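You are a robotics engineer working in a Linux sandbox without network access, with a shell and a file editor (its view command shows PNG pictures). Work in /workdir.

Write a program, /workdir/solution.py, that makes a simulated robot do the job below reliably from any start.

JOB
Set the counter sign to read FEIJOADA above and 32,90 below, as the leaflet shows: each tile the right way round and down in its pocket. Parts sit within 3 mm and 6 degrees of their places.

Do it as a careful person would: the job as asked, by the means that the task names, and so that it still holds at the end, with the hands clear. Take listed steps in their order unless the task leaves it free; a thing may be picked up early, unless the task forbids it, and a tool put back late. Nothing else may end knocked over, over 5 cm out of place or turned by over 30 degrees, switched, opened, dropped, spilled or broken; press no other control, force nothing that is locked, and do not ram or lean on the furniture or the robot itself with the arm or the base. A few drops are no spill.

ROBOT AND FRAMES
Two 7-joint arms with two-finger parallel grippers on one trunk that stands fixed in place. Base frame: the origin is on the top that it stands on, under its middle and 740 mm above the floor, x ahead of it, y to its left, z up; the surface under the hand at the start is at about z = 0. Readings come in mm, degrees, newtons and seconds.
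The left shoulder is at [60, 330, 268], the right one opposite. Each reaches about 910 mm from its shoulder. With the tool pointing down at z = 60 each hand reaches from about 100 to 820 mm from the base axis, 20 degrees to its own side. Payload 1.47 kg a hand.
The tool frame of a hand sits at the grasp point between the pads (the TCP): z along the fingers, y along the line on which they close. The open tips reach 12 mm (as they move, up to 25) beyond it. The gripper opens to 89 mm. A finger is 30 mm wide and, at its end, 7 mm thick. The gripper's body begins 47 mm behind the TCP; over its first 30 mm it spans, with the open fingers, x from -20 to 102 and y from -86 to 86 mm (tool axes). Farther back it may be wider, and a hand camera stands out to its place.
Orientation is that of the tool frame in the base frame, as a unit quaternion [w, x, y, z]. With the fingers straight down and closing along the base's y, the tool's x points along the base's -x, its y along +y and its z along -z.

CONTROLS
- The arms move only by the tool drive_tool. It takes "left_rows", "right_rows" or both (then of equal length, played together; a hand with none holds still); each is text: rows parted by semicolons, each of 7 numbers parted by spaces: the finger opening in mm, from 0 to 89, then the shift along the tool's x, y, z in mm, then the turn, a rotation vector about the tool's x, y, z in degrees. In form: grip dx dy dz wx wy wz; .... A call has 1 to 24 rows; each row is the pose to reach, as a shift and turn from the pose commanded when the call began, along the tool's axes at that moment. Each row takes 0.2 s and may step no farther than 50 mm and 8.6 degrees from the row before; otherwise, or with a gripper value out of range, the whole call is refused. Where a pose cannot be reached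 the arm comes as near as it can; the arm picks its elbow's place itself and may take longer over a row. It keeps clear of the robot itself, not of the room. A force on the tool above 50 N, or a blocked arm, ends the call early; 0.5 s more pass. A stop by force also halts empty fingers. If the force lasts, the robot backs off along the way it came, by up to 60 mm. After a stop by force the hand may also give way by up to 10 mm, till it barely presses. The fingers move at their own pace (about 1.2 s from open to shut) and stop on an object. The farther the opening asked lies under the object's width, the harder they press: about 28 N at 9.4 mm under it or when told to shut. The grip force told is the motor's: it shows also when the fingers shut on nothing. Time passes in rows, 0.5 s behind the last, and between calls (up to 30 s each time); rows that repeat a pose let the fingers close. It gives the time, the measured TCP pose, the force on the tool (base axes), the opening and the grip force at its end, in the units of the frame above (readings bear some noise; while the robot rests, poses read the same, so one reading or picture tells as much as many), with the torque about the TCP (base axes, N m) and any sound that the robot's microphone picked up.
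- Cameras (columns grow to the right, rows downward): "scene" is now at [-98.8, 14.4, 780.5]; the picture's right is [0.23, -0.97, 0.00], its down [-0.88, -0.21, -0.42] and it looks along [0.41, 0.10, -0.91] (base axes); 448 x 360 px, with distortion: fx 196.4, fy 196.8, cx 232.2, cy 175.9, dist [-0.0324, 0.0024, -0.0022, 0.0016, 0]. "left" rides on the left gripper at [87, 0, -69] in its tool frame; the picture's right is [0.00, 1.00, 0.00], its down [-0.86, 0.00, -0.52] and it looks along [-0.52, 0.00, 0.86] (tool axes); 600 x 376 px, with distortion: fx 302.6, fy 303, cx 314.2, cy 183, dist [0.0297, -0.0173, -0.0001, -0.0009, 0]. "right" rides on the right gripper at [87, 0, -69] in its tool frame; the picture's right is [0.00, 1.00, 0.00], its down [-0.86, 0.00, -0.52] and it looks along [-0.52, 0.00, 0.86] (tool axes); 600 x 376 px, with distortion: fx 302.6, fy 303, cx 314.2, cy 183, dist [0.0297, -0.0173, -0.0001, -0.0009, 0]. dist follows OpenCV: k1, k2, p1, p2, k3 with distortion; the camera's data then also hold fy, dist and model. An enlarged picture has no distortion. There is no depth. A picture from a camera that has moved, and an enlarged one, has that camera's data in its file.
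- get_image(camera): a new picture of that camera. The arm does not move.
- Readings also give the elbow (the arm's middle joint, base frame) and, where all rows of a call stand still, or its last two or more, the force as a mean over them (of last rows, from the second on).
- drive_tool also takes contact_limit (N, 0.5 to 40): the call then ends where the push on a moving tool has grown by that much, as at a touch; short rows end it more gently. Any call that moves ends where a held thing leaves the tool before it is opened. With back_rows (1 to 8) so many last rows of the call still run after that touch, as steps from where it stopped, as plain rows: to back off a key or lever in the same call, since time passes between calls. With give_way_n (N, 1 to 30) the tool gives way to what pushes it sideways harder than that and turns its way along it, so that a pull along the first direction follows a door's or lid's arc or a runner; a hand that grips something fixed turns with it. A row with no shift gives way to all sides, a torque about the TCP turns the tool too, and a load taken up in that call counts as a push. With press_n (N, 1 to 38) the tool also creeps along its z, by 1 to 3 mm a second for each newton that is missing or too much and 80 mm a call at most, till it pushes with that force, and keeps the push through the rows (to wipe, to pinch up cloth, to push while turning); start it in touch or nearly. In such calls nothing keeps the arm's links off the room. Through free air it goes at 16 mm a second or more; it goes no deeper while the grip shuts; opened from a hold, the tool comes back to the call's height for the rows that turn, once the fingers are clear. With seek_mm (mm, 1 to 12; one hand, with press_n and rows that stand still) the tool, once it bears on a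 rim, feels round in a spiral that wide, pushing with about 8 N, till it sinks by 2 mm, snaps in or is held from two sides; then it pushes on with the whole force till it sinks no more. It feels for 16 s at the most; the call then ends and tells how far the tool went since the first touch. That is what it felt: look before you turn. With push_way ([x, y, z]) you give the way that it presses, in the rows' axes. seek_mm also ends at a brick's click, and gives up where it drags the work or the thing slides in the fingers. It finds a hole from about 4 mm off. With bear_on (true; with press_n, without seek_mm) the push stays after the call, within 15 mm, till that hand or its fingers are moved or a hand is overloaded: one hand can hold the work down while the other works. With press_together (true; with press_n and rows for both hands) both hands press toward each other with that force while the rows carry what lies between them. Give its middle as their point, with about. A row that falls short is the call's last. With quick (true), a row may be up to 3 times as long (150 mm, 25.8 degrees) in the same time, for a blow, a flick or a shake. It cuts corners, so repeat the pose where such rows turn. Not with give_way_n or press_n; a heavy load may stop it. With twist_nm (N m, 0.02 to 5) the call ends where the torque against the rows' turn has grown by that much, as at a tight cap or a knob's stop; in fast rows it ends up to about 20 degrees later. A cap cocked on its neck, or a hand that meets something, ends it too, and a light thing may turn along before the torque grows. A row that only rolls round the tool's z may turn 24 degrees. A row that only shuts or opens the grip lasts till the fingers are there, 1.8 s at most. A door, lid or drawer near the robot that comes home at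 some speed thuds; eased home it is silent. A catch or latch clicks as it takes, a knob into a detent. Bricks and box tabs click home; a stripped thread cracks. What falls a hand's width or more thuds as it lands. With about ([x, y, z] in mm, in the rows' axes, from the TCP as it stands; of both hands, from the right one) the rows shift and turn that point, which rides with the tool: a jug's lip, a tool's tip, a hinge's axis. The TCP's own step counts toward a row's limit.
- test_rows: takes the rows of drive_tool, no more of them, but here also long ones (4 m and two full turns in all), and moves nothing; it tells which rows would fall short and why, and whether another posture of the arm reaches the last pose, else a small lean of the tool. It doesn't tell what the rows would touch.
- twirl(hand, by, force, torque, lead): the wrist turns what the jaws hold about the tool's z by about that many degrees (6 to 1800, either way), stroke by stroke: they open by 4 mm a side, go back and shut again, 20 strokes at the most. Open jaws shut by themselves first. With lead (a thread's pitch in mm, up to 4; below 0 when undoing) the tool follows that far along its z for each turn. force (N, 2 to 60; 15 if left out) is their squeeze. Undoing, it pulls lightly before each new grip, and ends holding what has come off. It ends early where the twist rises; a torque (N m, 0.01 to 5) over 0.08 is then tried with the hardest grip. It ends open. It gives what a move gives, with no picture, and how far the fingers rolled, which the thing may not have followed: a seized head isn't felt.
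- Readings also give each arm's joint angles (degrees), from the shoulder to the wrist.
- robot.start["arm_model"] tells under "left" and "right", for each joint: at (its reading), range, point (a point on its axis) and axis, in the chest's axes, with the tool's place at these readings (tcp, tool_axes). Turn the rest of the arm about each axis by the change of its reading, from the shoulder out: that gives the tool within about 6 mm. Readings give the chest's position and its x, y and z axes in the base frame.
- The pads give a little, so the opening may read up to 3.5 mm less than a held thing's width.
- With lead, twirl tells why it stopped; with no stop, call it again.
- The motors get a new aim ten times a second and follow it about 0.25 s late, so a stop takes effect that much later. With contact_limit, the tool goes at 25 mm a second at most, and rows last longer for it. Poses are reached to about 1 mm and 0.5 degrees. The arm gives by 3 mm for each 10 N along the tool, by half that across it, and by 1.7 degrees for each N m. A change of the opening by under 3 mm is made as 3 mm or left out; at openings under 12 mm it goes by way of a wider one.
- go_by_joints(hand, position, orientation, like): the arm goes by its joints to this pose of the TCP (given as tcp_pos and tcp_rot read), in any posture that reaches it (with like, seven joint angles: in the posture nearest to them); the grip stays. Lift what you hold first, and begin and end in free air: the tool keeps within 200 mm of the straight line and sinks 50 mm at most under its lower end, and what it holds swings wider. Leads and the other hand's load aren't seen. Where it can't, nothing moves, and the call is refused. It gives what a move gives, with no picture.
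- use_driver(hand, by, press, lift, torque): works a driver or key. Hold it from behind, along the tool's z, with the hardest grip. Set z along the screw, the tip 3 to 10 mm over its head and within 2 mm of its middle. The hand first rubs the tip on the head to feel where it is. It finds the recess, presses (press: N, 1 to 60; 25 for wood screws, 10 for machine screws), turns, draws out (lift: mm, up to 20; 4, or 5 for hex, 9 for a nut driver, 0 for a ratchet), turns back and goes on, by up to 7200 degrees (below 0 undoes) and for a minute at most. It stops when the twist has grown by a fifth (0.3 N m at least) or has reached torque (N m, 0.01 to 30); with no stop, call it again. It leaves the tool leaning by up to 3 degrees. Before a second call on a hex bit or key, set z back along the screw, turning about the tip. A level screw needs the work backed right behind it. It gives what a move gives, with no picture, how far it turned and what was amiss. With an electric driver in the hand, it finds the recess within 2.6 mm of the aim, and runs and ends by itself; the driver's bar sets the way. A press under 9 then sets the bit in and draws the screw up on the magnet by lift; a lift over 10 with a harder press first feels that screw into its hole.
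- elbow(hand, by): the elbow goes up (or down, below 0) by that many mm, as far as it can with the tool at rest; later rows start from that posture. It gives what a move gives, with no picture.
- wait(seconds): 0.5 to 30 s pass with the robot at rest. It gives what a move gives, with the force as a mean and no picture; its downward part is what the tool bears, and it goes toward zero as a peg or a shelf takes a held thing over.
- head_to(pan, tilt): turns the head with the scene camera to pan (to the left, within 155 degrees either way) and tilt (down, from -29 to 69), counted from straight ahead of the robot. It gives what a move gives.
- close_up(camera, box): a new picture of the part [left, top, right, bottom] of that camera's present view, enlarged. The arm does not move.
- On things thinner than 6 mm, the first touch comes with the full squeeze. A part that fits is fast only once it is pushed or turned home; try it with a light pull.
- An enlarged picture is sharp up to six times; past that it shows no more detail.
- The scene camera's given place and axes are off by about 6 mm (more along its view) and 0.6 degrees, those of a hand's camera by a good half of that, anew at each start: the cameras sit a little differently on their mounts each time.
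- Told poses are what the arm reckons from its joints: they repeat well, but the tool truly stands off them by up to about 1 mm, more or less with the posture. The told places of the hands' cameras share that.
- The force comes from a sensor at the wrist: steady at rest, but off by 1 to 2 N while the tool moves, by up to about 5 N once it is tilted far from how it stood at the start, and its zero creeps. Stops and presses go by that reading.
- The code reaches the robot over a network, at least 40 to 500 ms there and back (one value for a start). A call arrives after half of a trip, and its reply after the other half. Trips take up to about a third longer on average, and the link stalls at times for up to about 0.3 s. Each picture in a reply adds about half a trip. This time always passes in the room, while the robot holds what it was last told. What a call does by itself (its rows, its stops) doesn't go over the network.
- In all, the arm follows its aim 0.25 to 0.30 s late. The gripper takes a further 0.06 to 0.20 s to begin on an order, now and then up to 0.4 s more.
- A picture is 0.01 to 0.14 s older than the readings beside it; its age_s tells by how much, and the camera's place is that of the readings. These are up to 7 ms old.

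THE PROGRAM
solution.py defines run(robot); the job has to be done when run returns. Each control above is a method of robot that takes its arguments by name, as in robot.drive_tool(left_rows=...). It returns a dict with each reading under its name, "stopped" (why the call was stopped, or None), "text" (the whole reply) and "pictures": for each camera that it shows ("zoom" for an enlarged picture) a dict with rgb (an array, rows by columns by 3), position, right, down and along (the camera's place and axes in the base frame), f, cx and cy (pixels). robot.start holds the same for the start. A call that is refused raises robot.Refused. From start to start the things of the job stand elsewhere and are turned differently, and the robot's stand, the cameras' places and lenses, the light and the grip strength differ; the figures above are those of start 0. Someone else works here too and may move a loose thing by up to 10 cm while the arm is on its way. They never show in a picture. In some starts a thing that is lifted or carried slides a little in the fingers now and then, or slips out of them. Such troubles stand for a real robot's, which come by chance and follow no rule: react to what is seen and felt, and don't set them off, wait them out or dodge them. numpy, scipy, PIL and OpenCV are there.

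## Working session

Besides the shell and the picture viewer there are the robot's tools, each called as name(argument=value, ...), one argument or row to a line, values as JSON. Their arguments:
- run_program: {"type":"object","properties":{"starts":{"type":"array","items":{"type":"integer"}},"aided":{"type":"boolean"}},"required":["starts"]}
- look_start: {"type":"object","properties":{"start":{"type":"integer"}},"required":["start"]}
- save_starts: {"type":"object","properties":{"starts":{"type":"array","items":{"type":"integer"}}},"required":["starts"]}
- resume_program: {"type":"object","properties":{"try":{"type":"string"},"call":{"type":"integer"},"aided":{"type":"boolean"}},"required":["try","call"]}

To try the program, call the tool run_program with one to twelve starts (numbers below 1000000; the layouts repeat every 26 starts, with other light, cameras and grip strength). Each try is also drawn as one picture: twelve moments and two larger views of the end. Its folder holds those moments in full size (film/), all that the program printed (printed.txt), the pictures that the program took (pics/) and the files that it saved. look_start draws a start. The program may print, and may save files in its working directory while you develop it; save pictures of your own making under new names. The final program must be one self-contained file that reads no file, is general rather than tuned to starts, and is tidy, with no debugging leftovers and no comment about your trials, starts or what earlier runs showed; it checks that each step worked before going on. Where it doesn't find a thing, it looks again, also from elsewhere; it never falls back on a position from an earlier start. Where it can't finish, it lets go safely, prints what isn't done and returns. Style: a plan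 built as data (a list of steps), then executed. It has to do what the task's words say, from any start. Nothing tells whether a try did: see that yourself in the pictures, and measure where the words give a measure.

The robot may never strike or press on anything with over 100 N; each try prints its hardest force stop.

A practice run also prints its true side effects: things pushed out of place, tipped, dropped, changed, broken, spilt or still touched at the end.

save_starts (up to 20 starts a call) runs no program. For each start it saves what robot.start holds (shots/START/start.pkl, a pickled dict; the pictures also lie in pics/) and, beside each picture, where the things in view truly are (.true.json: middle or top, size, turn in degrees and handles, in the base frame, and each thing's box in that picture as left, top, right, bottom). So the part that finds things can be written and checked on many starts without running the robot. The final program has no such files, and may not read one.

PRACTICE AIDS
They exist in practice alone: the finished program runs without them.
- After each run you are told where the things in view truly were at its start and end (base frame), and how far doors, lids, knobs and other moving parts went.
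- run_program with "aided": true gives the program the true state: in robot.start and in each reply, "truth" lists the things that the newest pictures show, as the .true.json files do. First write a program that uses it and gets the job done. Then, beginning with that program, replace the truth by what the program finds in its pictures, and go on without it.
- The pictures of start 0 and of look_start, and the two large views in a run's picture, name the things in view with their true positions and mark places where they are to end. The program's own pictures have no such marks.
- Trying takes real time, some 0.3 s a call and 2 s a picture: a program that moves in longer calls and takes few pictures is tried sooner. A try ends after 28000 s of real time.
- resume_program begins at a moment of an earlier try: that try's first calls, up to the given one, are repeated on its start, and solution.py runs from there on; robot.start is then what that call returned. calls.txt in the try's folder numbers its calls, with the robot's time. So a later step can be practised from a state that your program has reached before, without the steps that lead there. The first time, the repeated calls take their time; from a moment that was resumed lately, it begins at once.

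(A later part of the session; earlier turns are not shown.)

```bash
cd /workdir; cat src/p3_body.py src/p4_plan.py
```

```text
# ------------------------------------------------------------------------------ the robot's shape

SIDES = {"left": 1, "right": -1}
CAMERA = nudge([87.0, 0, -69.0, 0, 0, 0]) @ turn(Y, -31.2) @ turn(Z, 90)


def tip_reach(opening):
    """How far the finger tips stand beyond the tool's origin."""
    return np.sqrt(55.0 ** 2 - (opening / 2 - 8.9) ** 2) - 29.7


def tile_balls(pose):
    return np.c_[apply(pose, grid([-8, 8], [-13, 13], [-9])), np.full(4, 11.0)]


def hand_balls(opening, load=None):
    """Balls (x, y, z, radius) that fill the hand and the tile that it holds at the pose `load`."""
    tip, pad = tip_reach(opening), opening / 2
    finger = [(x, pad + 3.5, tip - back, 3.5) for x in (-13, -6, 0, 6, 13) for back in (3, 10)]
    finger += [(x, pad + 7, tip - back, 7) for x in (-9, 0, 9) for back in (19, 30, 41)]
    finger += [(0, pad + 20, tip - 58, 14), (0, pad + 35, tip - 80, 16),
               (0, 34, -68, 24), (0, 18, -100, 40), (0, 18, -135, 40)]
    balls = np.vstack([finger, np.array(finger) * [1, -1, 1, 1],
                       [(0, 0, -68, 24), (93, 0, -86, 30), (62, 0, -108, 20), (-44, 0, -105, 24),
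                        (0, 0, -175, 42), (0, 0, -215, 42), (0, 0, -255, 44)]])
    return balls if load is None else np.vstack([balls, tile_balls(load)])


def carried(poses, balls):
    """Balls moved by each of a stack of poses."""
    return np.dstack([apply(poses, balls[:, :3]), np.tile(balls[:, 3], (len(poses), 1))])


def line_of_balls(first, last, radius, count):
    return np.c_[np.linspace(first, last, count), np.zeros(count) + radius]


def trunk_balls():
    """The parts of the robot that never move: the head's post and the feet of the arms."""
    parts = [line_of_balls((0, 0, 10), (0, 0, 85), 36, 4),
             line_of_balls((0, 0, 100), (58, 0, 100), 20, 4),
             line_of_balls((0, 0, 100), (-100, 0, 780), 32, 22)]
    for y in (330, -330):
        parts += [line_of_balls((60, y, 105), (60, y, 270), np.linspace(57, 48, 8), 8)]
        parts += [line_of_balls((x, y, 10), (x, y, 82), 57, 4) for x in (30, 53, 76)]
    return np.vstack(parts)


TRUNK = trunk_balls()


def shaded(eye, points, balls):
    """Whether any of the balls lies on or near the line of sight to each point."""
    rays, middles = points - eye, balls[:, :3] - eye
    parts = np.clip(middles @ rays.T / (rays * rays).sum(1), 0, 1)
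    gaps = norm(parts[..., None] * rays - middles[:, None], axis=2) - balls[:, 3:]
    return (gaps < 20 * parts).any(0)


def room_between(balls, others):
    """The least room between each set of balls and another set."""
    a, b = balls[..., :3], others[..., :3]
    squares = ((a * a).sum(-1)[..., None] + (b * b).sum(-1)[..., None, :]
               - 2 * a @ np.swapaxes(b, -1, -2))
    return (np.sqrt(np.abs(squares)) - balls[..., 3:] - others[..., None, :, 3]).min((-1, -2))


class Arm:
    """The joints and links of one arm. A posture is a row of seven angles."""

    def __init__(self, start, hand):
        model, chest = start["arm_model"][hand], np.eye(4)
        chest[:3, :3], chest[:3, 3] = np.array(start["chest axes"]).T, start["chest position"]
        self.side, self.at = SIDES[hand], np.array(model["at"])
        ends = np.array(model["range"]).T
        self.low = np.maximum(ends[0] + 2, [-155, -100, -70, 10, -105, -10, -167])
        self.high = np.minimum(ends[1] - 2, [155, 100, 70, 179, 105, 160, 167])
        self.points = apply(chest, np.array(model["point"]))
        self.axes = np.array(model["axis"]) @ chest[:3, :3].T
        self.axes /= norm(self.axes, axis=1, keepdims=True)
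        self.rest = np.eye(4)
        self.rest[:3, :3] = Rotation.from_matrix(np.array(model["tool_axes"]).T).as_matrix()
        self.rest[:3, 3] = model["tcp"]
        self.rest = chest @ self.rest
        _, shoulder, upper, elbow, wrist, _, _ = self.points
        inward, up = -self.side * self.axes[1], (upper - shoulder) / norm(upper - shoulder)
        forearm = wrist + 190 * self.axes[4] * np.sign(self.axes[4] @ (elbow - wrist))
        self.upper_arm = np.vstack([
            line_of_balls(shoulder + 65 * inward, shoulder + 55 * inward + 100 * up, 54, 3),
            line_of_balls(shoulder + 30 * inward + 140 * up, upper, 48, 5)])
        self.forearm = np.vstack([
            line_of_balls(elbow - 28 * self.axes[3], elbow + 28 * self.axes[3], 58, 2),
            line_of_balls((elbow + forearm) / 2, forearm, 52, 3),
            line_of_balls(forearm, wrist, 46, 5)[1:],
            line_of_balls(wrist - 30 * self.axes[5], wrist + 30 * self.axes[5], 46, 2)])

    def links(self, postures):
        """How each link has moved from the model's posture: seven stacks of poses."""
        turns = self.axes[:, None] * np.radians(postures - self.at).T[..., None]
        links = np.tile(np.eye(4), turns.shape[:2] + (1, 1))
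        links[..., :3, :3] = Rotation.from_rotvec(turns.reshape(-1, 3)).as_matrix().reshape(
            7, -1, 3, 3)
        links[..., :3, 3] = self.points[:, None] - np.einsum(
            "jnab,jb->jna", links[..., :3, :3], self.points)
        for joint in range(1, 7):
            links[joint] = links[joint - 1] @ links[joint]
        return links

    def tool(self, posture):
        return self.links(posture[None])[6, 0] @ self.rest

    def balls(self, postures, hand):
        """The balls of the upper arm, the forearm and the hand in each posture."""
        links = self.links(postures)
        return (carried(links[1], self.upper_arm), carried(links[3], self.forearm),
                carried(links[6] @ self.rest, hand))

    def seeds(self, pose):
        """Postures to start from, with the elbow up and leaning to either side."""
        x, y, _ = apply(pose, np.array([0, 0, -247.0])) - self.points[0]
        bearing = -self.side * np.degrees(np.arctan2(y, x))
        roll = bearing + self.side * np.degrees(np.arctan2(pose[1, 0], pose[0, 0]))
        return np.array([[bearing + swing, pitch, -swing, 130, 0, 60, roll] for swing, pitch in (
            (0, 0), (25, -30), (-25, -30), (55, -30), (-55, -30), (45, 30), (-45, 30))])

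    def solve(self, pose, seeds):
        """The postures near the seeds that put the tool at a pose, and which of them do."""
        postures = np.array(seeds, float)
        for _ in range(30):
            links = self.links(postures)
            tools = links[6] @ self.rest
            twist = Rotation.from_matrix(pose[:3, :3] @ tools[:, :3, :3].swapaxes(1, 2))
            errors = np.c_[pose[:3, 3] - tools[:, :3, 3], 200 * twist.as_rotvec()]
            if abs(errors).max() < 0.3:
                break
            axes = np.einsum("jnab,jb->nja", links[..., :3, :3], self.axes)
            points = (np.einsum("jnab,jb->nja", links[..., :3, :3], self.points)
                      + links[..., :3, 3].swapaxes(0, 1))
            rates = np.dstack([np.cross(axes, tools[:, None, :3, 3] - points), 200 * axes])
            steps = np.degrees(rates @ np.linalg.solve(
                rates.swapaxes(1, 2) @ rates + 100 * np.eye(6), errors[..., None]))[..., 0]
            postures += steps * 25 / np.maximum(abs(steps).max(1, keepdims=True), 25)
            postures[:, :6] = np.clip(postures[:, :6], self.low[:6], self.high[:6])
        postures[:, 6] = (postures[:, 6] + 180) % 360 - 180
        return postures, (abs(errors).max(1) < 1) & (abs(postures[:, 6]) < self.high[6])

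    def strain(self, postures):
        """Grows as the arm twists, and as its joints near their ends."""
        slack = np.minimum(postures - self.low, self.high - postures)
        return (abs(postures[:, 2]) + 0.5 * abs(postures[:, 4])
                + 3 * np.maximum(12 - slack, 0).sum(1))


# ------------------------------------------------------------------------------ what is in the way


@dataclass
class Block:
    """A box, perhaps cut by a sloping face, with a margin to keep from it."""
    pose: np.ndarray
    half: tuple
    margin: float
    face: np.ndarray = None

    def distance(self, points):
        beyond = abs(apply(inv(self.pose), points)) - self.half
        distance = norm(np.maximum(beyond, 0), axis=-1) + np.minimum(beyond.max(-1), 0)
        if self.face is not None:
            distance = np.maximum(distance, (points - self.face[:3, 3]) @ self.face[:3, 2])
        return distance - self.margin


class Scene:
    """What is known of the things on the table."""

    def __init__(self):
        self.face = None            # the pose of the sign's face
        self.leaflet = None         # the pose of the leaflet's foot
        self.wall = 850.0           # how far ahead the wall begins
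        self.tiles = []             # the loose tiles
        self.seated = set()         # the pockets that are filled
        self.unseen = None          # points of the table that no picture has shown well

    @property
    def sign(self):
        """The sign's place on the table: x, y and heading."""
        return place_of(self.face @ inv(FACE))

    def tiles_with(self, glyph):
        return [tile for tile in self.tiles if tile.glyph == glyph]

    @property
    def seats(self):
        """Where the face of the tile in each pocket lies."""
        return np.array([(self.face @ seat(k))[:3, 3] for k in range(len(POCKETS))])

    def is_vacant(self, point):
        """Whether a point is away from the tiles that are set."""
        return (norm(self.seats[list(self.seated)] - point, axis=1) > 15).all()

    def fill(self, pocket):
        self.seated.add(pocket)
        self.tiles = [tile for tile in self.tiles if self.is_vacant(tile.place)]

    def on_view(self, eye, points):
        """Whether each point is over the open table, and a camera has a free view of it."""
        x, y, _ = points.T
        return ((-90 < x) & (x < self.wall) & (abs(y - self.face[1, 3]) < 720)
                & (self.fixtures()[1].distance(points) > -4) & ~self.hides(eye, points))

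    def fixtures(self):
        if self.face is None:
            return [Block(shift(600, 0, 140), (250, 900, 140), 0)]
        sign = self.face @ inv(FACE)
        return [Block(sign @ shift(z=36), (SIGN_HALF[0] + 4, SIGN_HALF[1] + 4, 38), 0, self.face),
                Block(self.leaflet @ shift(z=132), (SHEET_WIDTH / 2, LEAFLET_DEPTH / 2, 134), 12,
                      self.leaflet @ SHEET)]

    def blocks(self, but=None):
        """All that a hand must keep clear of, but for one tile."""
        middle = shift(z=-TILE[2] / 2)
        return ([Block(shift(z=-100), (2000, 2000, 100), 0),
                 Block(shift(self.wall + 100), (100, 2000, 2000), 35)] + self.fixtures()
                + [Block(tile.pose @ middle, TILE / 2, 1.5) for tile in self.tiles
                   if tile is not but]
                + [Block(self.face @ seat(k) @ middle, TILE / 2, 0.5) for k in self.seated])

    def clearance(self, balls, but=None):
        """The least room that each set of balls has."""
        return np.min([(block.distance(balls[..., :3]) - balls[..., 3]).min(-1)
                       for block in self.blocks(but)], 0)

    def hides(self, eye, points):
        """Whether the sign or the leaflet stands between a camera and each point."""
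        rays = np.linspace(points, eye, 40)
        return np.any([(block.distance(rays) + block.margin).min(0) < -3
                       for block in self.fixtures()], 0)

    def forget_view(self):
        """Count the whole table as unseen."""
        points = grid(np.arange(-60, self.wall - 20, 30), self.face[1, 3] + span(660, 30), [TILE[2]])
        sign, leaflet = (block.distance(points) + block.margin for block in self.fixtures())
        points[sign < 0, 2] = 80
        self.unseen = points[(leaflet > 10) & (room_between(np.c_[points, 0 * sign][:, None],
                                                            TRUNK) > 10)]


# ------------------------------------------------------------------------------ planning

PARKED = np.array([-125.0, -10, 0, 105, 0, 85, 0])
LEAST_ROOM, GOOD_ROOM = 7.0, 19.0       # between the parts of the robot itself
AWKWARD = 330.0                         # the cost beyond which a tile is better drawn out first


@dataclass(eq=False)
class Grasp:
    """A way to hold a tile: the tool's pose in the tile's axes."""
    pose: np.ndarray
    width: float
    opening: float
    cost: float = 0.0
    seats: bool = True      # it is fit for setting the tile into a pocket

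    @property
    def load(self):
        return inv(self.pose)


def leaning(heading, lean, corner, width):
    """The tool's pose that puts the lower corners of its finger tips over a point of a tile."""
    return (turn(Z, heading) @ shift(*corner) @ turn(X, 180) @ turn(Y, lean)
            @ shift(16 if lean >= 0 else -16, 0, -tip_reach(width)))


def list_grasps():
    """All grasps, best first: upright, in the middle, and with the fingers well apart.
    Each leaves the tile's lower part free for the pocket."""
    grasps = []
    for side, lean, back, gap, depth in itertools.product(
            range(4), (0, 15, -15, 30, -28, 45, 60), (0, 7, 13), (14, 8), (10.2, 7)):
        width, way = TILE[1 - side % 2], 1 if lean >= 0 else -1
        pose = leaning(90 * side, lean, (lean / 3 - way * (16 + back), 0, -depth), width)
        cost = (abs(lean) * (2 - way) + lean ** 2 / 60 + 4 * back + 5 * (14 - gap)
                + 150 * (depth < 8) + 30 * (side % 2))
        grasps.append(Grasp(pose, width, width + gap, cost))
    return sorted(grasps, key=lambda grasp: grasp.cost)


TOUCHES = [Grasp(leaning(heading, lean, (0, 0, 0), 0), 0, 0)
           for lean in (20, 40, 58) for heading in range(0, 360, 30)]


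def approach(tool, up):
    """The tool's poses on its way in: hovering, close above and at the work."""
    close = shift(*(30 * up)) @ tool
    return [close @ shift(z=-45), close, tool]


def legs(postures):
    """The moves from each posture to the next, with the long ones cut into pieces."""
    cuts = [np.linspace(a, b, int(abs(b - a).max() / 150) + 2)
            for a, b in zip(postures, postures[1:])]
    return [cut[k:k + 2] for cut in cuts for k in range(len(cut) - 1)]


@dataclass
class Reach:
    """A hand's way in to a tile's pose, and the posture that it starts from."""
    hand: str
    grasp: Grasp
    target: np.ndarray
    posture: np.ndarray
    strain: float

    @property
    def poses(self):
        return approach(self.target @ self.grasp.pose, self.target[:3, 2])


class Planner:
    """Finds grasps, postures and ways that keep clear of everything."""

    def __init__(self, arms, scene):
        self.arms, self.scene, self.grasps = arms, scene, list_grasps()
        self.barred = []            # hands and tool poses that turned out not to work

    def other_parts(self, hand, posture=PARKED):
        """The balls of the trunk, and of the other arm in a posture."""
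        other = next(arm for name, arm in self.arms.items() if name != hand)
        return np.vstack([TRUNK] + [part[0] for part in other.balls(posture[None], hand_balls(89))])

    def clearance(self, hand, postures, balls, others, but=None):
        """For each posture, the least room to the things and to the robot itself."""
        upper, fore, held = self.arms[hand].balls(postures, balls)
        things = self.scene.clearance(np.hstack([fore, held]), but)
        far = others[norm(others[:, :2] - self.arms[hand].points[0, :2], axis=1) > 120]
        held[:, balls[:, 0] > 80, 3] -= 10      # the camera may come nearer than the rest
        links = np.min([room_between(held, upper), room_between(fore, others),
                        room_between(upper, far), room_between(fore[:, 5:], upper[:, :4])], 0)
        return things, np.minimum(room_between(held, others), links - 6)

    def posture_for(self, hand, poses, balls, but=None, room=1.0):
        """The best posture at the first pose from which the hand can go on through the rest,
        and its strain; or None."""
        arm, others, held = self.arms[hand], self.other_parts(hand), carried(np.array(poses), balls)
        if self.scene.clearance(held, but).min() < room or room_between(held, others).min() < 0:
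            return None
        postures, costs, tight = arm.seeds(poses[-1]), 0, 0
        for number, pose in enumerate(poses[::-1]):
            solved, good = arm.solve(pose, postures)
            if number:
                good &= abs(solved - postures).max(1) < 45
            things, own = self.clearance(hand, solved, balls, others, but)
            good &= (things > room) & (own > LEAST_ROOM)
            if not good.any():
                return None
            postures, costs = solved[good], (costs + arm.strain(solved) / len(poses))[good]
            tight = np.maximum(tight, GOOD_ROOM - own)[good]
        costs += 50 * tight
        return postures[costs.argmin()], costs.min()

    def bar(self, reach):
        self.barred.append((reach.hand, reach.poses[-1]))

    def allows(self, hand, tool):
        return not any(hand == name and np.less(apart(tool, pose), (15, 12)).all()
                       for name, pose in self.barred)

    def reach(self, hand, grasp, target, opening, but=None):
        """The way in to take or leave a tile at a target pose, or None."""
        poses = approach(target @ grasp.pose, target[:3, 2])
        load = carried(np.array(poses[:2]), tile_balls(grasp.load))
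        if self.scene.clearance(load, but).min() < 0 or not self.allows(hand, poses[-1]):
            return None
        balls = np.vstack([hand_balls(opening), hand_balls(grasp.width)])
        found = self.posture_for(hand, poses, balls, but)
        return found and Reach(hand, grasp, target, *found)

    def to_pocket(self, hand, grasp, pocket, but=None):
        """The way in to a pocket for a tile held with this grasp, or None."""
        angles = (0, 180) if TEXT[pocket] in EITHER_WAY_UP else (0,)
        reaches = (self.reach(hand, grasp, self.scene.face @ seat(pocket) @ turn(Z, angle),
                              grasp.width + 8, but) for angle in angles if grasp.seats)
        return min(filter(None, reaches), key=lambda reach: reach.strain, default=None)

    @staticmethod
    def spares_sign(grasp):
        """Whether the fingers stay above the sign when the tile goes down into a pocket."""
        tips = apply(grasp.pose, grid([-15, 15], [0], [tip_reach(grasp.width)]))
        return tips[:, 2].min() > POCKET[2] - TILE[2] - 0.5

    def shows(self, reach):
        """Whether the hand's camera has a free view of a tile from where a reach begins."""
        eye = (reach.poses[0] @ CAMERA)[:3, 3]
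        corners = apply(reach.target, grid([-13, 13], [-17, 17], [0]))
        return not (self.scene.hides(eye, corners) | shaded(eye, corners, TRUNK)).any()

    def to_tile(self, tile, pocket, busy, limit=np.inf):
        """The cheapest way in to take a tile: for its pocket, or for a stop on the table."""
        best = None
        for stop, grasp, hand in itertools.product((False, True), self.grasps, SIDES):
            cost = grasp.cost + 10 * (hand != busy) + 200 * stop
            take = cost < limit and self.reach(hand, grasp, tile.pose, grasp.opening, tile)
            if take and cost + 0.3 * take.strain < limit and self.shows(take):
                leave = (self.to_stop(hand, grasp, tile.place, pocket, tile) if stop
                         else self.to_pocket(hand, grasp, pocket, tile))
                if leave and cost + 0.3 * (take.strain + leave.strain) < limit:
                    best, limit = take, cost + 0.3 * (take.strain + leave.strain)
        return best

    def to_drag(self, tile):
        """The way in to press the shut fingers on a tile that lies on the table, and the shift
        that draws it into the open; or None."""
        steps = np.array([apply(turn(Z, angle), length * X)
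                          for angle in range(0, 360, 20) for length in (60, 110)])
        costs = self.crowding(tile.place + steps, tile) / 2
        best, limit = None, np.inf if tile.place[2] < TILE[2] + 3 else 0
        for cost, step in sorted(zip(costs, steps), key=lambda pair: pair[0])[:12]:
            rooms = self.room_at(np.linspace(tile.place, tile.place + step, 12), tile)
            if cost + 60 >= limit or rooms.min() < min(rooms[0] - 1, 26):
                continue
            spot = shift(*(tile.place + 8 * step / norm(step)))
            for touch, hand in itertools.product(TOUCHES, SIDES):
                tool = spot @ touch.pose
                poses = approach(tool, Z) + approach(shift(*step) @ tool, Z)[::-1]
                found = self.posture_for(hand, poses, hand_balls(0), tile)
                if found and cost + found[1] < limit and self.allows(hand, tool):
                    best, limit = (Reach(hand, touch, spot, *found), step), cost + found[1]
        return best

    def room_at(self, places, but=None):
        """How far each place on the table is from the things and from the robot."""
        return np.min([block.distance(places) for block in self.scene.blocks(but)[1:]]
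                      + [room_between(np.c_[places, 0 * places[:, 0]][:, None], TRUNK)], 0)

    def crowding(self, places, but=None):
        """How ill each place suits a tile: best is one seen to be free, and away from the arms."""
        room = self.room_at(places, but)
        unseen = norm(places[:, None] - self.scene.unseen, axis=2).min(1, initial=np.inf)
        feet = np.min([norm(places - arm.points[0] * [1, 1, 0], axis=1)
                       for arm in self.arms.values()], 0)
        costs = (8 * np.maximum(90 - room, 0) + 4 * np.maximum(300 - feet, 0)
                 + 500 * (unseen < 45))
        return np.where((room > 45) & (places[:, 0] > 20), costs, np.inf)

    def free_places(self, near, but=None):
        """Places on the table to lay a tile, best first."""
        sign = self.scene.face[:3, 3]
        places = grid(np.arange(130, 541, 40), sign[1] + span(480, 40), [TILE[2]])
        costs = (self.crowding(places, but) + norm(places - near, axis=1)
                 + norm(places - sign, axis=1))
        return places[[k for k in np.argsort(costs) if costs[k] < np.inf]]

    def to_stop(self, hand, grasp, near, pocket=None, but=None):
        """The way to lay a held tile on the table where it can be taken again for its pocket."""
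        takers = [] if pocket is None else list(itertools.islice(
            ((name, other) for other, name in itertools.product(self.grasps, SIDES)
             if self.to_pocket(name, other, pocket, but)), 6))
        for place, angle in itertools.product(self.free_places(near, but)[:24], range(0, 360, 45)):
            target = shift(*place) @ turn(Z, angle)
            reach = self.reach(hand, grasp, target, grasp.opening, but)
            if reach and (pocket is None or any(
                    self.reach(name, next_grasp, target, next_grasp.opening + 10, but)
                    for name, next_grasp in takers)):
                return reach
        return None

    def view(self, hand, point, heading, distances):
        """A posture in which a hand's camera looks down on a point, or None."""
        arm, others = self.arms[hand], self.other_parts(hand)
        if heading is None:
            x, y, _ = arm.points[0] - point
            heading = np.degrees(np.arctan2(y, x))
        options = grid(span(150, 30), (-10, 10, -30, 30), distances)
        costs = abs(options[:, 0]) + 1.5 * abs(options[:, 1] + 5) + 0.3 * options[:, 2]
        for swing, tilt, distance in options[np.argsort(costs)]:
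            eye = (shift(*point) @ turn(Z, heading + swing) @ turn(X, 180) @ turn(Y, tilt)
                   @ turn(Z, 90) @ shift(z=-distance))
            if not (self.scene.hides(eye[:3, 3], point[None])
                    | shaded(eye[:3, 3], point[None], others)):
                found = self.posture_for(hand, [eye @ inv(CAMERA)], hand_balls(89), room=25)
                if found and found[1] < 80:
                    return found[0]
        return None

    def stations(self, hand, ends):
        """Postures to pass through: near both ends, and all round the shoulder."""
        arm, stations = self.arms[hand], []
        for end, (x, y, up, back) in itertools.product(ends, (
                (0, 0, 60, 0), (0, 0, 140, 0), (0, 0, 260, 0), (0, 0, 30, 60), (0, 0, 90, 130),
                (110, 0, 70, 0), (-110, 0, 70, 0), (0, 110, 70, 0), (0, -110, 70, 0))):
            solved, good = arm.solve(shift(x, y, up) @ arm.tool(end) @ shift(z=-back), [end])
            stations += list(solved[good])
        for bearing, (pitch, bend), end in itertools.product(
                (-125, -70, -20, 30, 65), ((-10, 105), (-35, 135)), ends):
            stations.append([bearing, pitch, 0, bend, 0, 180 - bend - pitch, end[6]])
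        return stations

    def way(self, hand, first, last, balls, other, refused=()):
        """Clear, straight moves of the joints that lead from the first posture to the last."""
        arm, others = self.arms[hand], self.other_parts(hand, other)
        stations = np.array([first, last] + self.stations(hand, [first, last]))
        things, own = self.clearance(hand, stations[:2], balls, others)

        def clear(a, b):
            if any(abs(leg - move).max() < 12 for leg in legs(stations[[a, b]]) for move in refused):
                return False
            count = int(abs(stations[a] - stations[b]).max() / 2) + 3
            postures = np.linspace(stations[a], stations[b], count)
            path = (arm.links(postures)[6] @ arm.rest)[:, :3, 3]
            if (norm(path - np.linspace(path[0], path[-1], count), axis=1).max() > 170
                    or path[:, 2].min() < min(path[0, 2], path[-1, 2]) - 25):
                return False
            ends = [k for k in (a, b) if k < 2]
            rooms = self.clearance(hand, postures, balls, others)
            return (rooms[0].min() > min([25, *(things[ends] - 2)])
                    and rooms[1].min() > min([GOOD_ROOM + 8, *(own[ends] - 3)]))

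        queue, done = [(0.0, 0.0, [0])], set()
        while queue:
            _, cost, path = heapq.heappop(queue)
            here = path[-1]
            if here in done or (here and not clear(*path[-2:])):
                continue
            if here == 1:
                return legs(stations[path])
            done.add(here)
            weights = [1, 1, 0.7, 0.7, 0.4, 0.4, 0.3]
            steps = norm((stations - stations[here]) * weights, axis=1) + 25
            rests = norm((stations - last) * weights, axis=1)
            for k in set(range(len(stations))) - done:
                heapq.heappush(queue, (cost + steps[k] + rests[k], cost + steps[k], path + [k]))
        return None
```

```bash
cd /workdir; cat src/p5_hands.py; sed -n 1,330p src/p6_job.py
```

```text
# ------------------------------------------------------------------------------ moving


class Setback(Exception):
    """A step did not go as planned."""


class Impasse(Exception):
    """A step can't be done as things stand."""


class Body:
    """The robot's controls and its latest readings."""

    def __init__(self, robot):
        self.robot, self.reading = robot, dict(robot.start)
        self.orders = {hand: 89.0 for hand in SIDES}        # the openings last asked for
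        self.aims = {hand: self.pose(hand) for hand in SIDES}       # the poses last asked for
        self.lenses = {hand: apply(inv(self.pose(hand)),
                                   np.array(robot.start["pictures"][hand]["position"]))
                       for hand in SIDES}
        self.mounts = {camera: np.zeros(6) for camera in (*SIDES, "scene")}

    def call(self, control, **arguments):
        try:
            reply = getattr(self.robot, control)(**arguments)
        except self.robot.Refused as why:
            raise Setback(f"{control} was refused: {why}") from why
        self.reading.update(reply)
        if reply.get("stopped") and "as was asked" not in reply["stopped"]: note("   STOPPED", control, self.reading["clock"], reply["stopped"][:150])
        if control == "get_image": note("   pic", self.reading["clock"], arguments["camera"])
        return reply

    def pose(self, hand):
        pose = shift(*self.reading[f"{hand}_tcp_pos"])
        pose[:3, :3] = Rotation.from_quat(np.roll(self.reading[f"{hand}_tcp_rot"], -1)).as_matrix()
        return pose

    def posture(self, hand):
        return np.array(self.reading[f"{hand}_joint angles"])

    def gap(self, hand):
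        return self.reading[f"{hand}_finger_gap"]

    def picture(self, camera):
        """A picture taken at rest; a hand's camera is placed by that hand's reading."""
        self.call("wait", seconds=0.5)
        data = dict(self.call("get_image", camera=camera)["pictures"][camera])
        if camera in SIDES:
            data["position"] = apply(self.pose(camera), self.lenses[camera])
        return Picture(data, camera, self.mounts[camera])

    def rows(self, hand, sixes):
        return {f"{hand}_rows": "; ".join(
            " ".join(f"{value:.2f}" for value in (self.orders[hand], *six)) for six in sixes)}

    def rows_through(self, hand, poses, stride):
        sixes = [np.zeros(6)]
        for pose in poses:
            six = as_six(inv(self.aims[hand]) @ pose)
            step = six - sixes[-1]
            count = int(max(norm(step[:3]) / stride, norm(step[3:]) / 6)) + 1
            sixes += list(np.linspace(sixes[-1], six, count + 1)[1:])
        return self.rows(hand, sixes[1:])

    def can_drive(self, hand, poses):
        reply = self.call("test_rows", **self.rows_through(hand, poses, 20))
        return "short by" not in reply["text"]

    def moved(self, hand, aim, reply):
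        """Note where a hand was sent; tells why its move was stopped, or None."""
        arrived = not reply["stopped"] and np.less(apart(aim, self.pose(hand)), (2, 1.5)).all()
        self.aims[hand] = aim if arrived else self.pose(hand)
        return reply["stopped"]

    def drive(self, hand, poses, stride=20, **options):
        """Go straight through the poses."""
        rows = self.rows_through(hand, poses, stride)
        return self.moved(hand, poses[-1], self.call("drive_tool", **rows, **options))

    def swing(self, hand, posture, pose):
        """Go by the joints to a posture."""
        turned = np.roll(Rotation.from_matrix(pose[:3, :3]).as_quat(), 1)
        return self.moved(hand, pose, self.call(
            "go_by_joints", hand=hand, position=pose[:3, 3].tolist(), orientation=turned.tolist(),
            like=posture.tolist()))

    def grip(self, hand, opening):
        if opening != self.orders[hand]:
            self.orders[hand] = opening
            self.call("drive_tool", **self.rows(hand, np.zeros((1, 6))))


# ------------------------------------------------------------------------------ the job

SHOVE = (120, 120, 45)      # how far the sign may have been moved and turned between two looks


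def note(*words):
    open("log.txt", "a").write(" ".join(map(str, words)) + "\n")


def print(*words):
    note(*words)
    "no clear way" in words[0].__str__() or __import__("builtins").print(*words)


class Job:
    """The steps of the job. Each one tells whether its aim was seen to be reached."""

    def __init__(self, robot):
        self.body, self.scene, self.reader = Body(robot), Scene(), Reader()
        self.arms = {hand: Arm(robot.start, hand) for hand in SIDES}
        self.planner = Planner(self.arms, self.scene)
        self.busy = "left"          # the hand in use; the other one is parked
        self.held = None            # the tile in that hand, and its grasp
        self.hint = None            # where a tile was last lost
        self.located = False        # the whole sign was seen since a tile was last lowered
        self.cramped = set()        # the pockets whose tiles had no easy grasp
        self.inspected = set()      # the pockets seen to be right since a tile was last touched

    # Getting about.

    def balls(self, hand):
        load = self.held[1].load if self.held and hand == self.busy else None
        return hand_balls(self.body.gap(hand), load)

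    def check_hold(self):
        if self.held and self.body.gap(self.busy) < self.held[1].width - 4:
            glyph, self.held = self.held[0].glyph, None
            self.lose(self.body.pose(self.busy)[:3, 3])
            note("   SLIP", self.body.pose(self.busy)[:3].round(2).tolist(), self.body.reading["clock"])
            raise Setback(f"the {glyph} slipped out of the fingers")

    def drive(self, poses, **options):
        """Take the busy hand straight through the poses; tells why it was stopped, or None."""
        stopped = self.body.drive(self.busy, poses, **options)
        self.check_hold()
        return stopped

    def lose(self, place):
        self.hint = place
        self.scene.forget_view()

    def forget(self, tile):
        self.scene.tiles.remove(tile)
        self.lose(tile.place)

    def move(self, hand, goal):
        """Take an arm to a posture by a clear way."""
        body, arm, refused = self.body, self.arms[hand], []
        other = body.posture(next(name for name in SIDES if name != hand))
        while len(refused) < 4:
            if abs(body.posture(hand) - goal).max() < 1.5:
                return
            way = self.planner.way(hand, body.posture(hand), goal, self.balls(hand), other, refused)
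            if way is None:
                break
            for before, posture in way:
                try:
                    stopped = body.swing(hand, posture, arm.tool(posture))
                except Setback as why:
                    note("   move:", str(why)[:50], before.round(), posture.round())
                    refused.append(np.array([before, posture]))
                    break
                self.check_hold()
                if stopped:
                    note("   STOP:", stopped, before.round(), posture.round(), body.posture(hand))
                    body.swing(hand, before, arm.tool(before))
                    raise Setback(f"the {hand} arm was stopped on its way: {stopped}")
            else:
                return
        raise Setback(f"the {hand} arm found no clear way")

    def travel(self, hand, posture):
        """Take an arm to a posture, with the other arm parked."""
        if hand != self.busy:
            self.move(self.busy, PARKED)
            self.busy = hand
        self.move(hand, posture)

    def hover(self, reach):
        """Go to where a reach begins, and make sure that the arm can follow it."""
        held = self.held
        try:
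            self.travel(reach.hand, reach.posture)
            if not self.body.can_drive(reach.hand, reach.poses[1:]):
                note("   ", self.body.reading["text"][:130])
                raise Setback("the arm can't go in this way")
        except Setback:
            if self.held is held:
                self.planner.bar(reach)
            raise

    def go_in(self, reach):
        """Go down a reach as far as it is free; tells how far the tool stays off its end."""
        _, close, end = reach.poses
        self.inspected.clear()
        if not self.drive([close], contact_limit=8):
            self.drive([end], contact_limit=8)
        note("   in", bool(self.body.reading["stopped"]), as_six(inv(end) @ self.body.pose(reach.hand)).round(1))
        return apart(end, self.body.pose(reach.hand))[0]

    def back_out(self, up):
        self.drive(approach(self.body.aims[self.busy], up)[1::-1])

    # Looking.

    def take_in(self, picture):
        """Note the loose tiles that a picture shows, and which part of the table it shows."""
        scene, eye, hand = self.scene, picture.pose[:3, 3], picture.camera
        table, sign = shift(*eye[:2], TILE[2]), scene.face @ shift(z=15)
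        spots = self.reader.spots(picture, table, (420, 420))
        found = self.reader.tiles(picture, table, spots[scene.on_view(eye, spots)],
                                  (9, 9, 0, 0, 0, 30))
        spots = np.vstack([self.reader.spots(picture, sign, np.add(SIGN_HALF, 20)), scene.seats])
        raised = self.reader.tiles(picture, sign, filter(scene.is_vacant, spots),
                                   (9, 9, 4, 8, 8, 30))
        found += [tile for tile in raised if scene.is_vacant(tile.place)
                  and all(norm(tile.place - other.place) > 22 for other in found)
                  and not self.reader.is_groove(picture, tile)]
        new = [(t.glyph, *t.place.round().tolist()) for t in found if not any(
            o.glyph == t.glyph and norm(o.place - t.place) < 5 for o in scene.tiles)]
        new and note("   saw", new)
        for tile in found:
            near = [old for old in scene.tiles if norm(old.place - tile.place) < 22]
            if all(tile.sharpness > min(0.8 * old.sharpness, 1.0) for old in near):
                scene.tiles = [old for old in scene.tiles if old not in near and (
                    old.glyph != tile.glyph or TEXT.count(tile.glyph) > 1)] + [tile]
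        fingers = carried(self.body.pose(hand)[None], self.balls(hand))[0]
        shading = np.vstack([self.planner.other_parts(hand),
                             fingers[norm(fingers[:, :3] - eye, axis=1) > 70]])
        points = scene.unseen
        scene.unseen = points[~picture.shows(points, 38) | scene.hides(eye, points)
                              | shaded(eye, points, shading)
                              | (norm(points - eye, axis=1) > min(480, 1.7 * eye[2]))]
        return found

    def look_down(self, point, heading=None, hands=None, distances=(290, 380)):
        """A picture of a point from above, by the first hand that can take one, or None."""
        hands = hands or sorted(SIDES, key=lambda name: name != self.busy)
        for hand in hands[:1] if self.held else hands:
            posture = self.planner.view(hand, point, heading, distances)
            if posture is not None:
                try:
                    self.travel(hand, posture)
                except Setback as why:
                    print(why)
                    continue
                if not self.held:
                    self.body.grip(hand, max(self.body.orders[hand], 40))
                return self.body.picture(hand)
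        return None

    def find(self, glyph):
        """A loose tile with this character. Till one shows, the table is searched, and then
        once more from other sides."""
        scene = self.scene
        for heading in (None, 150):
            while len(scene.unseen) and not scene.tiles_with(glyph):
                near = scene.face[:3, 3] if self.hint is None else self.hint
                points = scene.unseen
                weights = np.exp(-norm(points - near, axis=1) / (130 if self.hint is None else 60))
                point = points[np.argmax((norm(points[:, None] - points, axis=2) < 130) @ weights)]
                picture = self.look_down(point, heading)
                note("   search", glyph, point.round(), len(points), bool(picture))
                if picture:
                    self.take_in(picture)
                scene.unseen = scene.unseen[norm(scene.unseen - point, axis=1) > 70]
            if scene.tiles_with(glyph):
                self.hint = None
                return scene.tiles_with(glyph)[0]
            scene.forget_view()
        raise Impasse(f"no tile {glyph} is to be seen")

    def look_again(self, picture, tile, reach):
        """The tile as the hand that hovers over it sees it, if it is still about there."""
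        found = self.take_in(picture)
        angles = (0, 180) if tile.glyph in EITHER_WAY_UP else (0,)
        for seen, angle in itertools.product(found, angles):
            pose = seen.pose @ turn(Z, angle)
            if seen.glyph == tile.glyph and np.less(apart(pose, tile.pose), (20, 12)).all():
                seen.pose = pose
                return seen
        if tile in self.scene.tiles:
            self.forget(tile)
            self.planner.bar(reach)
        raise Setback("the tile was not where it had been seen")

    def measure_sign(self, picture):
        """The sign's face as a picture shows it, or None where it is not near its known place."""
        scene = self.scene
        here, elsewhere = (find_sign(picture, scene.sign, halves, scene.seated)[1]
                           for halves in ((0, 0, 0), (40, 64, 9)))
        if here < max(elsewhere - 0.1, 0.25):
            note("   sign gone", here, elsewhere, scene.sign)
            return None
        face, marks = fit_sign(picture, scene.face, set(range(len(POCKETS))) - scene.seated,
                               (1.5, 1.5, 0.4, 0.05, 0.05, 0.4))
        note("   sign", as_six(inv(scene.face) @ face).round(2)[[0, 1, 2, 5]], len(marks))
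        if len(marks) < 8:
            return None
        scene.face = on_table(place_of(face @ inv(FACE))) @ FACE
        return face

    def locate_sign(self):
        """Look at the whole sign, in case it was moved."""
        scene = self.scene
        for heading in (180, 120, 240):
            picture = self.look_down(scene.face[:3, 3], heading)
            place, score = (find_sign(picture, scene.sign, SHOVE, scene.seated) if picture
                            else (None, 0))
            note("   locate", place, scene.sign, score)
            if score > 0.6:
                if (abs(place - scene.sign) > (3, 3, 1.5)).any():
                    scene.face = on_table(place) @ FACE
                self.measure_sign(picture)
                self.located = True
                return
        raise Setback("the sign is not to be seen")

    def measure_grasp(self, picture):
        """Find how the tile truly lies in the fingers; tells whether it shows there."""
        tile, grasp = self.held
        tool = self.body.pose(self.busy)
        pads, pose = tool @ shift(z=20), tool @ grasp.load
        slides = nudge(grid(span(12, 2), [0], span(12, 2), [0], span(36, 6), [0]))
        poses = pads @ slides @ inv(pads) @ pose
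        scores = self.reader.scores(picture, tile.glyph, poses)[:, 0]
        clamped = abs(grasp.pose[:2, 1]) > 0.7
        fits = [self.reader.fit(picture, tile.glyph, guess, np.r_[
                    np.where(clamped, 0.5, 2), 1.5, np.where(clamped, roll, 0.2), 0.2])
                for guess, roll in ((pose, 0.7), (poses[scores.argmax()], 6))]
        scores = [self.reader.score(picture, tile.glyph, fit) for fit in fits]
        fit = fits[int(scores[1] > scores[0] + 0.02)]
        note("   held", tile.glyph, as_six(inv(pose) @ fit).round(2), np.round(scores, 2),
             round(grasp.pose[0, 0], 2))
        if max(scores) > 0.75:
            self.held = tile, Grasp(inv(fit) @ tool, grasp.width, grasp.opening, seats=grasp.seats)
        return max(scores) > 0.75

    def is_seated(self, picture, pocket):
        """Whether a picture from close by shows the right tile level and down in a pocket."""
        glyph, place = TEXT[pocket], self.scene.face @ seat(pocket)
        if picture.sharpness(place[:3, 3]) < 1.2:
            return False
        poses = place @ on_table(grid(span(6, 1.5), span(6, 1.5), [0]))
        guess = poses[self.reader.scores(picture, glyph, poses).argmax()]
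        pose = self.reader.fit(picture, glyph, guess, (3, 3, 2, 3, 3, 6))
        six, score = as_six(inv(place) @ pose), self.reader.score(picture, glyph, pose)
        note("   seated", glyph, six.round(1), round(score, 2))
        return score > 0.75 and norm(six[:2]) < 7 and six[2] < 1.5 and norm(six[3:]) < 5

    # Handling a tile.

    def take(self, pocket):
        """Find the tile for a pocket and grip it; one in a tight spot is drawn out instead."""
        body, planner, tile = self.body, self.planner, self.find(TEXT[pocket])
        limit = np.inf if pocket in self.cramped else AWKWARD
        reach = planner.to_tile(tile, pocket, self.busy, limit)
        if reach is None:
            self.cramped.add(pocket)
            drag = planner.to_drag(tile)
            if drag:
                self.drag(tile, *drag)
            elif limit > AWKWARD:
                self.scene.tiles.remove(tile)
                self.hint = None
                raise Impasse(f"the {tile.glyph} is out of reach")
            return
        hand, grasp = reach.hand, reach.grasp
        note("  take", tile.glyph, hand, tile.place.round(), "cost", round(grasp.cost), grasp.width,
             round(reach.strain), reach.posture.round())
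        self.hover(reach)
        body.grip(hand, grasp.opening)
        picture = body.picture(hand)
        if self.is_seated(picture, pocket):
            self.scene.fill(pocket)
            return
        tile = self.look_again(picture, tile, reach)
        reach = planner.reach(hand, grasp, tile.pose, grasp.opening, tile)
        if reach is None:
            raise Setback("the tile needs another grasp")
        off = self.go_in(reach)
        if off < 3:
            body.grip(hand, grasp.width - 12)
        if off < 3 and abs(body.gap(hand) - grasp.width) < 3.5:
            self.scene.tiles.remove(tile)
            self.held = tile, grasp
        else:
            body.grip(hand, grasp.opening)
        self.back_out(tile.pose[:3, 2])
        if not self.held:
            planner.bar(reach)
            raise Setback("the fingers did not get hold of the tile")

    def drag(self, tile, reach, step):
        """Press the shut fingers on a tile and draw it over the table."""
        body, hand = self.body, reach.hand
        note("  drag", tile.glyph, hand, tile.place.round(), step.round(), round(reach.strain), reach.posture.round())
        body.grip(hand, 0)
        self.hover(reach)
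        self.planner.bar(reach)
        touch = reach.poses[-1]
        felt = self.go_in(reach) < 4 and self.drive([shift(z=-4) @ touch], stride=1, contact_limit=4)
        if felt:
            self.drive([shift(*step) @ body.aims[hand]], stride=7, press_n=7,
                       push_way=(touch[:3, :3].T @ -Z).tolist())
            note("   drawn", body.reading["stopped"], (body.pose(hand) - touch)[:3, 3].round(1))
        tile.pose = shift(*(body.pose(hand) - touch)[:2, 3]) @ tile.pose
        tile.sharpness = 0.0
        self.back_out(Z)
        if not felt:
            self.forget(tile)
            raise Setback("the tile was not felt where it had been seen")

    def let_go(self, opening, up):
        self.held = None
        self.body.grip(self.busy, opening)
        self.back_out(up)

    def lay_down(self, pocket=None):
        """Put the held tile on a free part of the table."""
```

```bash
cd /workdir; sed -n 330,560p src/p6_job.py; cat dev5.py; cat build.py; cat summ.sh; cat t_lib.py
```

```text
        """Put the held tile on a free part of the table."""
        hand, (tile, grasp) = self.busy, self.held
        near = self.body.pose(hand)[:3, 3]
        reach = (self.planner.to_stop(hand, grasp, near, pocket)
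                 or self.planner.to_stop(hand, grasp, near))
        if reach is None:
            raise Impasse("there is no free place on the table")
        note("  lay", reach.target[:3, 3].round(), reach.posture.round())
        self.hover(reach)
        known = self.measure_grasp(self.body.picture(hand))
        reach.grasp = self.held[1]
        if self.go_in(reach) > (8 if known else 16):
            self.planner.bar(reach)
            self.back_out(Z)
            raise Setback("something lies where the tile was to go")
        self.scene.tiles.append(Tile(tile.glyph, reach.target))
        self.let_go(grasp.opening, Z)

    def lower(self, tool, face):
        """Lower the held tile till the tool is at its pose; tells whether it got there. Where it
        stops on the pocket's bevelled rim, its height tells how far off it is, and it is tried
        again where the pocket most likely lies."""
        axes = face[:3, :3]

        def at(*offset):
            return shift(*(axes @ offset)) @ tool

        self.inspected.clear()
        if self.drive([at(0, 0, 30), at(0, 0, 12)], stride=8, contact_limit=6):
            return False
        offsets, lifts = grid(span(4.5, 0.25), span(4.5, 0.25)), span(2, 0.25)[:, None]
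        odds = np.exp(-lifts ** 2) / (1 + (offsets ** 2).sum(1))
        for _ in range(14):
            aim = offsets[odds.sum(0).argmax()]
            self.drive([at(*aim, 11)])
            self.drive([at(*aim, -0.5)], stride=2, contact_limit=5)
            *place, height = (self.body.pose(self.busy)[:3, 3] - tool[:3, 3]) @ axes
            note("   down", aim.round(1), np.round(place, 1), round(height, 1))
            if not 2 < height < POCKET[2] + 2.3:
                return height <= 2
            off = abs(offsets - place).max(1)
            rim = np.minimum(3.4 + 0.85 * off, 5.6) + lifts
            odds *= np.exp(-((rim - height) / 0.6) ** 2) + 0.03
            odds *= np.clip(np.minimum(off, abs(offsets - aim).max(1)) / 0.8, 0.3, 1)
        return False

    def insert(self, pocket, reach):
        """Measure tile and pocket in one picture, lower the tile in, let go and look."""
        body, scene, hand = self.body, self.scene, self.busy
        note("  insert", round(reach.strain), reach.posture.round())
        self.hover(reach)
        picture, within = body.picture(hand), inv(scene.face) @ reach.target
        if not (self.measure_grasp(picture) and self.planner.spares_sign(self.held[1])):
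            self.held[1].seats = False
            raise Setback("the tile does not lie well in the fingers")
        grasp, face = self.held[1], self.measure_sign(picture)
        if face is None and not self.located:
            self.locate_sign()
            raise Setback("the pocket was not where it had been seen")
        face, self.located = scene.face if face is None else face, False
        up, tool = face[:3, 2], face @ within @ grasp.pose
        if not self.lower(tool, face):
            self.back_out(up)
            raise Setback("the tile did not go down into its pocket")
        self.let_go(grasp.width + 8, up)
        picture = body.picture(hand)
        if not self.is_seated(picture, pocket):
            self.lose(tool[:3, 3])
            self.take_in(picture)
            raise Setback("the tile does not sit in its pocket")
        scene.fill(pocket)

    # The steps.

    def clear_view(self):
        """Lift both hands above everything, and swing them out of the head camera's way."""
        for hand in SIDES:
            pose = self.body.pose(hand)
            x, _, z = pose[:3, 3]
            self.body.drive(hand, [shift(min(400 - x, 0), 0, max(380 - z, 0)) @ pose], stride=40)
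        for hand in SIDES:
            self.move(hand, PARKED)
        return True

    def survey(self):
        """Find the sign, the leaflet and the wall with the head camera."""
        for pan in (0, 25, -25):
            self.body.call("head_to", pan=pan, tilt=65)
            picture = self.body.picture("scene")
            sign, score = find_sign(picture, (320, 0, -90), (220, 520, 45))
            if score > 0.6:
                leaflet, _ = find_leaflet(picture, sign)
                self.scene.face, self.scene.leaflet = on_table(sign) @ FACE, on_table(leaflet)
                self.scene.wall = find_wall(picture, leaflet)
                self.scene.forget_view()
                return True
        return False

    def calibrate(self, hand):
        """Look at the sign from three sides to learn how a hand's camera truly sits."""
        scene, views = self.scene, []
        for heading in (90, 180, 270):
            picture = self.look_down(scene.face[:3, 3], heading, [hand])
            if picture:
                sign, _ = find_sign(picture, scene.sign, SHOVE)
                _, marks = fit_sign(picture, on_table(sign) @ FACE, range(len(POCKETS)),
                                    (6, 6, 6, 1, 1, 1))
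                if len(marks) > 60:
                    views.append((picture, marks))
                    found = sign
        if len(views) < 2:
            return False
        sign, mount, misfit = fit_mount(views, found)
        note("calibrated", hand, sign.round(2), mount.round(2), [len(m) for _, m in views], round(misfit, 2))
        if misfit > 1.5:
            return False
        error = np.r_[(sign - scene.sign)[:2], 0]
        if norm(error) < 25:        # the head camera was off by this much
            scene.leaflet, scene.wall = shift(*error) @ scene.leaflet, scene.wall + error[0]
        scene.face, self.body.mounts[hand] = on_table(sign) @ FACE, mount
        for picture, _ in views:
            self.take_in(Picture(picture.data, hand, mount))
        return True

    def set_tile(self, pocket):
        """Bring the right tile one stage nearer to sitting in a pocket."""
        if pocket in self.scene.seated:
            return True
        if self.held and self.held[0].glyph != TEXT[pocket]:
            self.lay_down()
        if not self.held:
            self.take(pocket)
        if self.held:
            reach = self.planner.to_pocket(self.busy, self.held[1], pocket)
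            if reach:
                self.insert(pocket, reach)
            else:
                self.lay_down(pocket)
        return pocket in self.scene.seated

    def inspect(self):
        """Look at every set tile from close by; one that is not down in its pocket counts as
        loose again."""
        scene = self.scene
        if self.held:
            self.lay_down()
        if scene.seated - self.inspected:
            self.locate_sign()
        for pocket in sorted(scene.seated, key=lambda k: abs(abs(POCKETS[k][0]) - 80)):
            place, looked = (scene.face @ seat(pocket))[:3, 3], False
            for heading in (90, 270):
                picture = pocket not in self.inspected and self.look_down(
                    place, heading, distances=(190, 230))
                if picture:
                    note("  inspect", pocket, heading)
                    looked = True
                    self.inspected |= {k for k in scene.seated - self.inspected
                                       if self.is_seated(picture, k)}
            if looked and pocket not in self.inspected:
                scene.seated.remove(pocket)
                self.lose(place)
        return True

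    def withdraw(self):
        """Put down what is still held, and take the hand away."""
        if self.held:
            self.lay_down()
        self.move(self.busy, PARKED)
        return True


@dataclass
class Step:
    name: str
    action: callable
    arguments: tuple = ()
    tries: int = 3
    needed: bool = False        # nothing more can be done without it

    def carry_out(self):
        """Try till the action tells that it has worked; tells whether it did."""
        for _ in range(self.tries):
            try:
                if self.action(*self.arguments):
                    return True
            except (Setback, ValueError, cv2.error) as why:
                print(f"{self.name}: {why}")
                isinstance(why, Setback) or note(__import__("traceback").format_exc())
            except Impasse as why:
                print(f"{self.name}: {why}")
                break
        return False


def make_plan(job):
    """The steps in their order. The later rounds only mend what an inspection finds amiss."""
    looking = [Step("clear the view", job.clear_view, needed=True),
               Step("find the sign", job.survey, needed=True)]
    looking += [Step(f"calibrate the {hand} camera", job.calibrate, (hand,))
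                for hand in ("right", "left")]
    setting = [Step(f"set the {glyph}", job.set_tile, (pocket,), tries=14)
               for pocket, glyph in enumerate(TEXT)]
    return looking + 3 * (setting + [Step("inspect the sign", job.inspect)])


def run(robot):
    job = Job(robot)
    try:
        for step in make_plan(job):
            if not step.carry_out() and step.needed:
                print(f"Not done: {step.name}.")
                break
    finally:
        if not Step("withdraw", job.withdraw, tries=4).carry_out():
            print("Not done: the hand could not be emptied and withdrawn.")
    missing = [glyph for pocket, glyph in enumerate(TEXT) if pocket not in job.scene.seated]
    print(f"Not done: {', '.join(missing)} not set." if missing else "All tiles are set.")
    note("END", job.body.reading["clock"])
# practice: let each tile fall once on its way to the sign
import time as _t
_rng = np.random.default_rng(int(_t.time()))
_hover, _find = Job.hover, Job.find
DROPS = {}
NAMES = dict(zip("3290", ("figure three", "figure two", "figure nine", "figure zero")))
def truth_of(job, glyph):
    name = NAMES.get(glyph, "letter " + glyph.lower())
    return [(t["centre"], t["yaw"], t["tilt"], t["size"]) for t in job.body.reading.get("truth", []) if t["name"].startswith(name + " ")]
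def hover(self, reach):
    k = len(self.scene.seated), self.held and self.held[0].glyph
    if self.held and reach.target[2, 3] > 30 and DROPS.get(k, 0) < PER_TILE:
        DROPS[k] = DROPS.get(k, 0) + 1
        hand, body = self.busy, self.body; arm = self.arms[hand]
        way = self.planner.way(hand, body.posture(hand), reach.posture, self.balls(hand), PARKED)
        if way:
            at = _rng.uniform(0.15, 1.2) * len(way); i = min(int(at), len(way) - 1); f = min(at - i, 1)
            for a, b in way[:i]: body.swing(hand, b, arm.tool(b))
            a, b = way[i]; q = a + f * (b - a); back = a + max(f - 0.25, 0) * (b - a)
            body.swing(hand, back, arm.tool(back)); self.check_hold()
            goal = arm.tool(q); six = as_six(inv(body.aims[hand]) @ goal)
            n = max(int(max(norm(six[:3]) / 48, norm(six[3:]) / 8.2)) + 1, 3)
            rows = "; ".join(" ".join(f"{v:.2f}" for v in (body.orders[hand] if j < max(n - 4, 0) else 70, *(six * (j + 1) / n))) for j in range(n))
            body.orders[hand] = 70
            body.moved(hand, goal, body.call("drive_tool", **{hand + "_rows": rows}))
            body.grip(hand, 25)
            note("   DROP", k[1], goal[:3, 3].round(), "speed", round(norm(six[:3]) / n * 5), "tilt", round(np.degrees(np.arccos((goal @ self.held[1].load)[2, 2]))))
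            self.check_hold()
    _hover(self, reach)
Job.hover = hover
_take_in = Job.take_in
def take_in(self, picture):
    found = _take_in(self, picture)
    if self.hint is not None and getattr(self, "want", None):
        note("   TRUE", self.want, truth_of(self, self.want))
        self.views += 1
        if self.views > 7 and not self.scene.tiles_with(self.want):
            self.hint = None
            raise Impasse("LOST")
    return found
Job.take_in = take_in
def find(self, glyph):
    self.want, self.views = glyph, 0
    try: return _find(self, glyph)
    finally: self.want = None
Job.find = find
_plan = make_plan
def make_plan(job): return _plan(job)[:17]
PER_TILE = 2
import glob,sys
s=''.join(open(f).read() for f in sorted(glob.glob('/workdir/src/p*.py')))
s=s.replace('@GLYPHS@\n',open('/workdir/src/glyph_block.txt').read())
open('/workdir/sol.py','w').write(s)
if len(sys.argv)>1:
    for f in sys.argv[1:]:
        if f!='final': s+='\n\n'+open(f).read()
    open('/workdir/solution.py','w').write(s)
#!/bin/bash
# unusual events in the logs of a run
for d in runs/$1_*; do echo "== $d $(grep -c '   down' $d/log.txt) downs, $(grep -c 'no clear way' $d/log.txt) noway, $(grep -c 'search' $d/log.txt) searches, $(grep -c '  drag' $d/log.txt) drags, $(grep -c '  lay' $d/log.txt) lays"; grep -E "STOP|SLIP|gone|Trace|Error|Not done|^set.*(clear|reach|seen to|fingers$|sit|go down|pocket)|^inspect|^withdraw|^calibrate " $d/log.txt | cut -c1-210; done
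from t_held import *
import re,os
def logof(r):
    f=f'runs/{r}/log.txt'
    return open(f if os.path.exists(f) else f'runs/{r}/printed.txt').read()
def calib(r):
    t=logof(r); M={h:np.array(m.split(),float) for h,m in re.findall(r'calibrated (\w+) \[[^\]]*\] \[([^\]]*)\]',t)}
    return M,np.array(re.findall(r'calibrated \w+ \[([^\]]*)\]',t)[-1].split(),float)
def pic(r,n):
    return load(glob.glob(f'runs/{r}/pics/{n:03d}_*t.png')[0],calib(r)[0])
```

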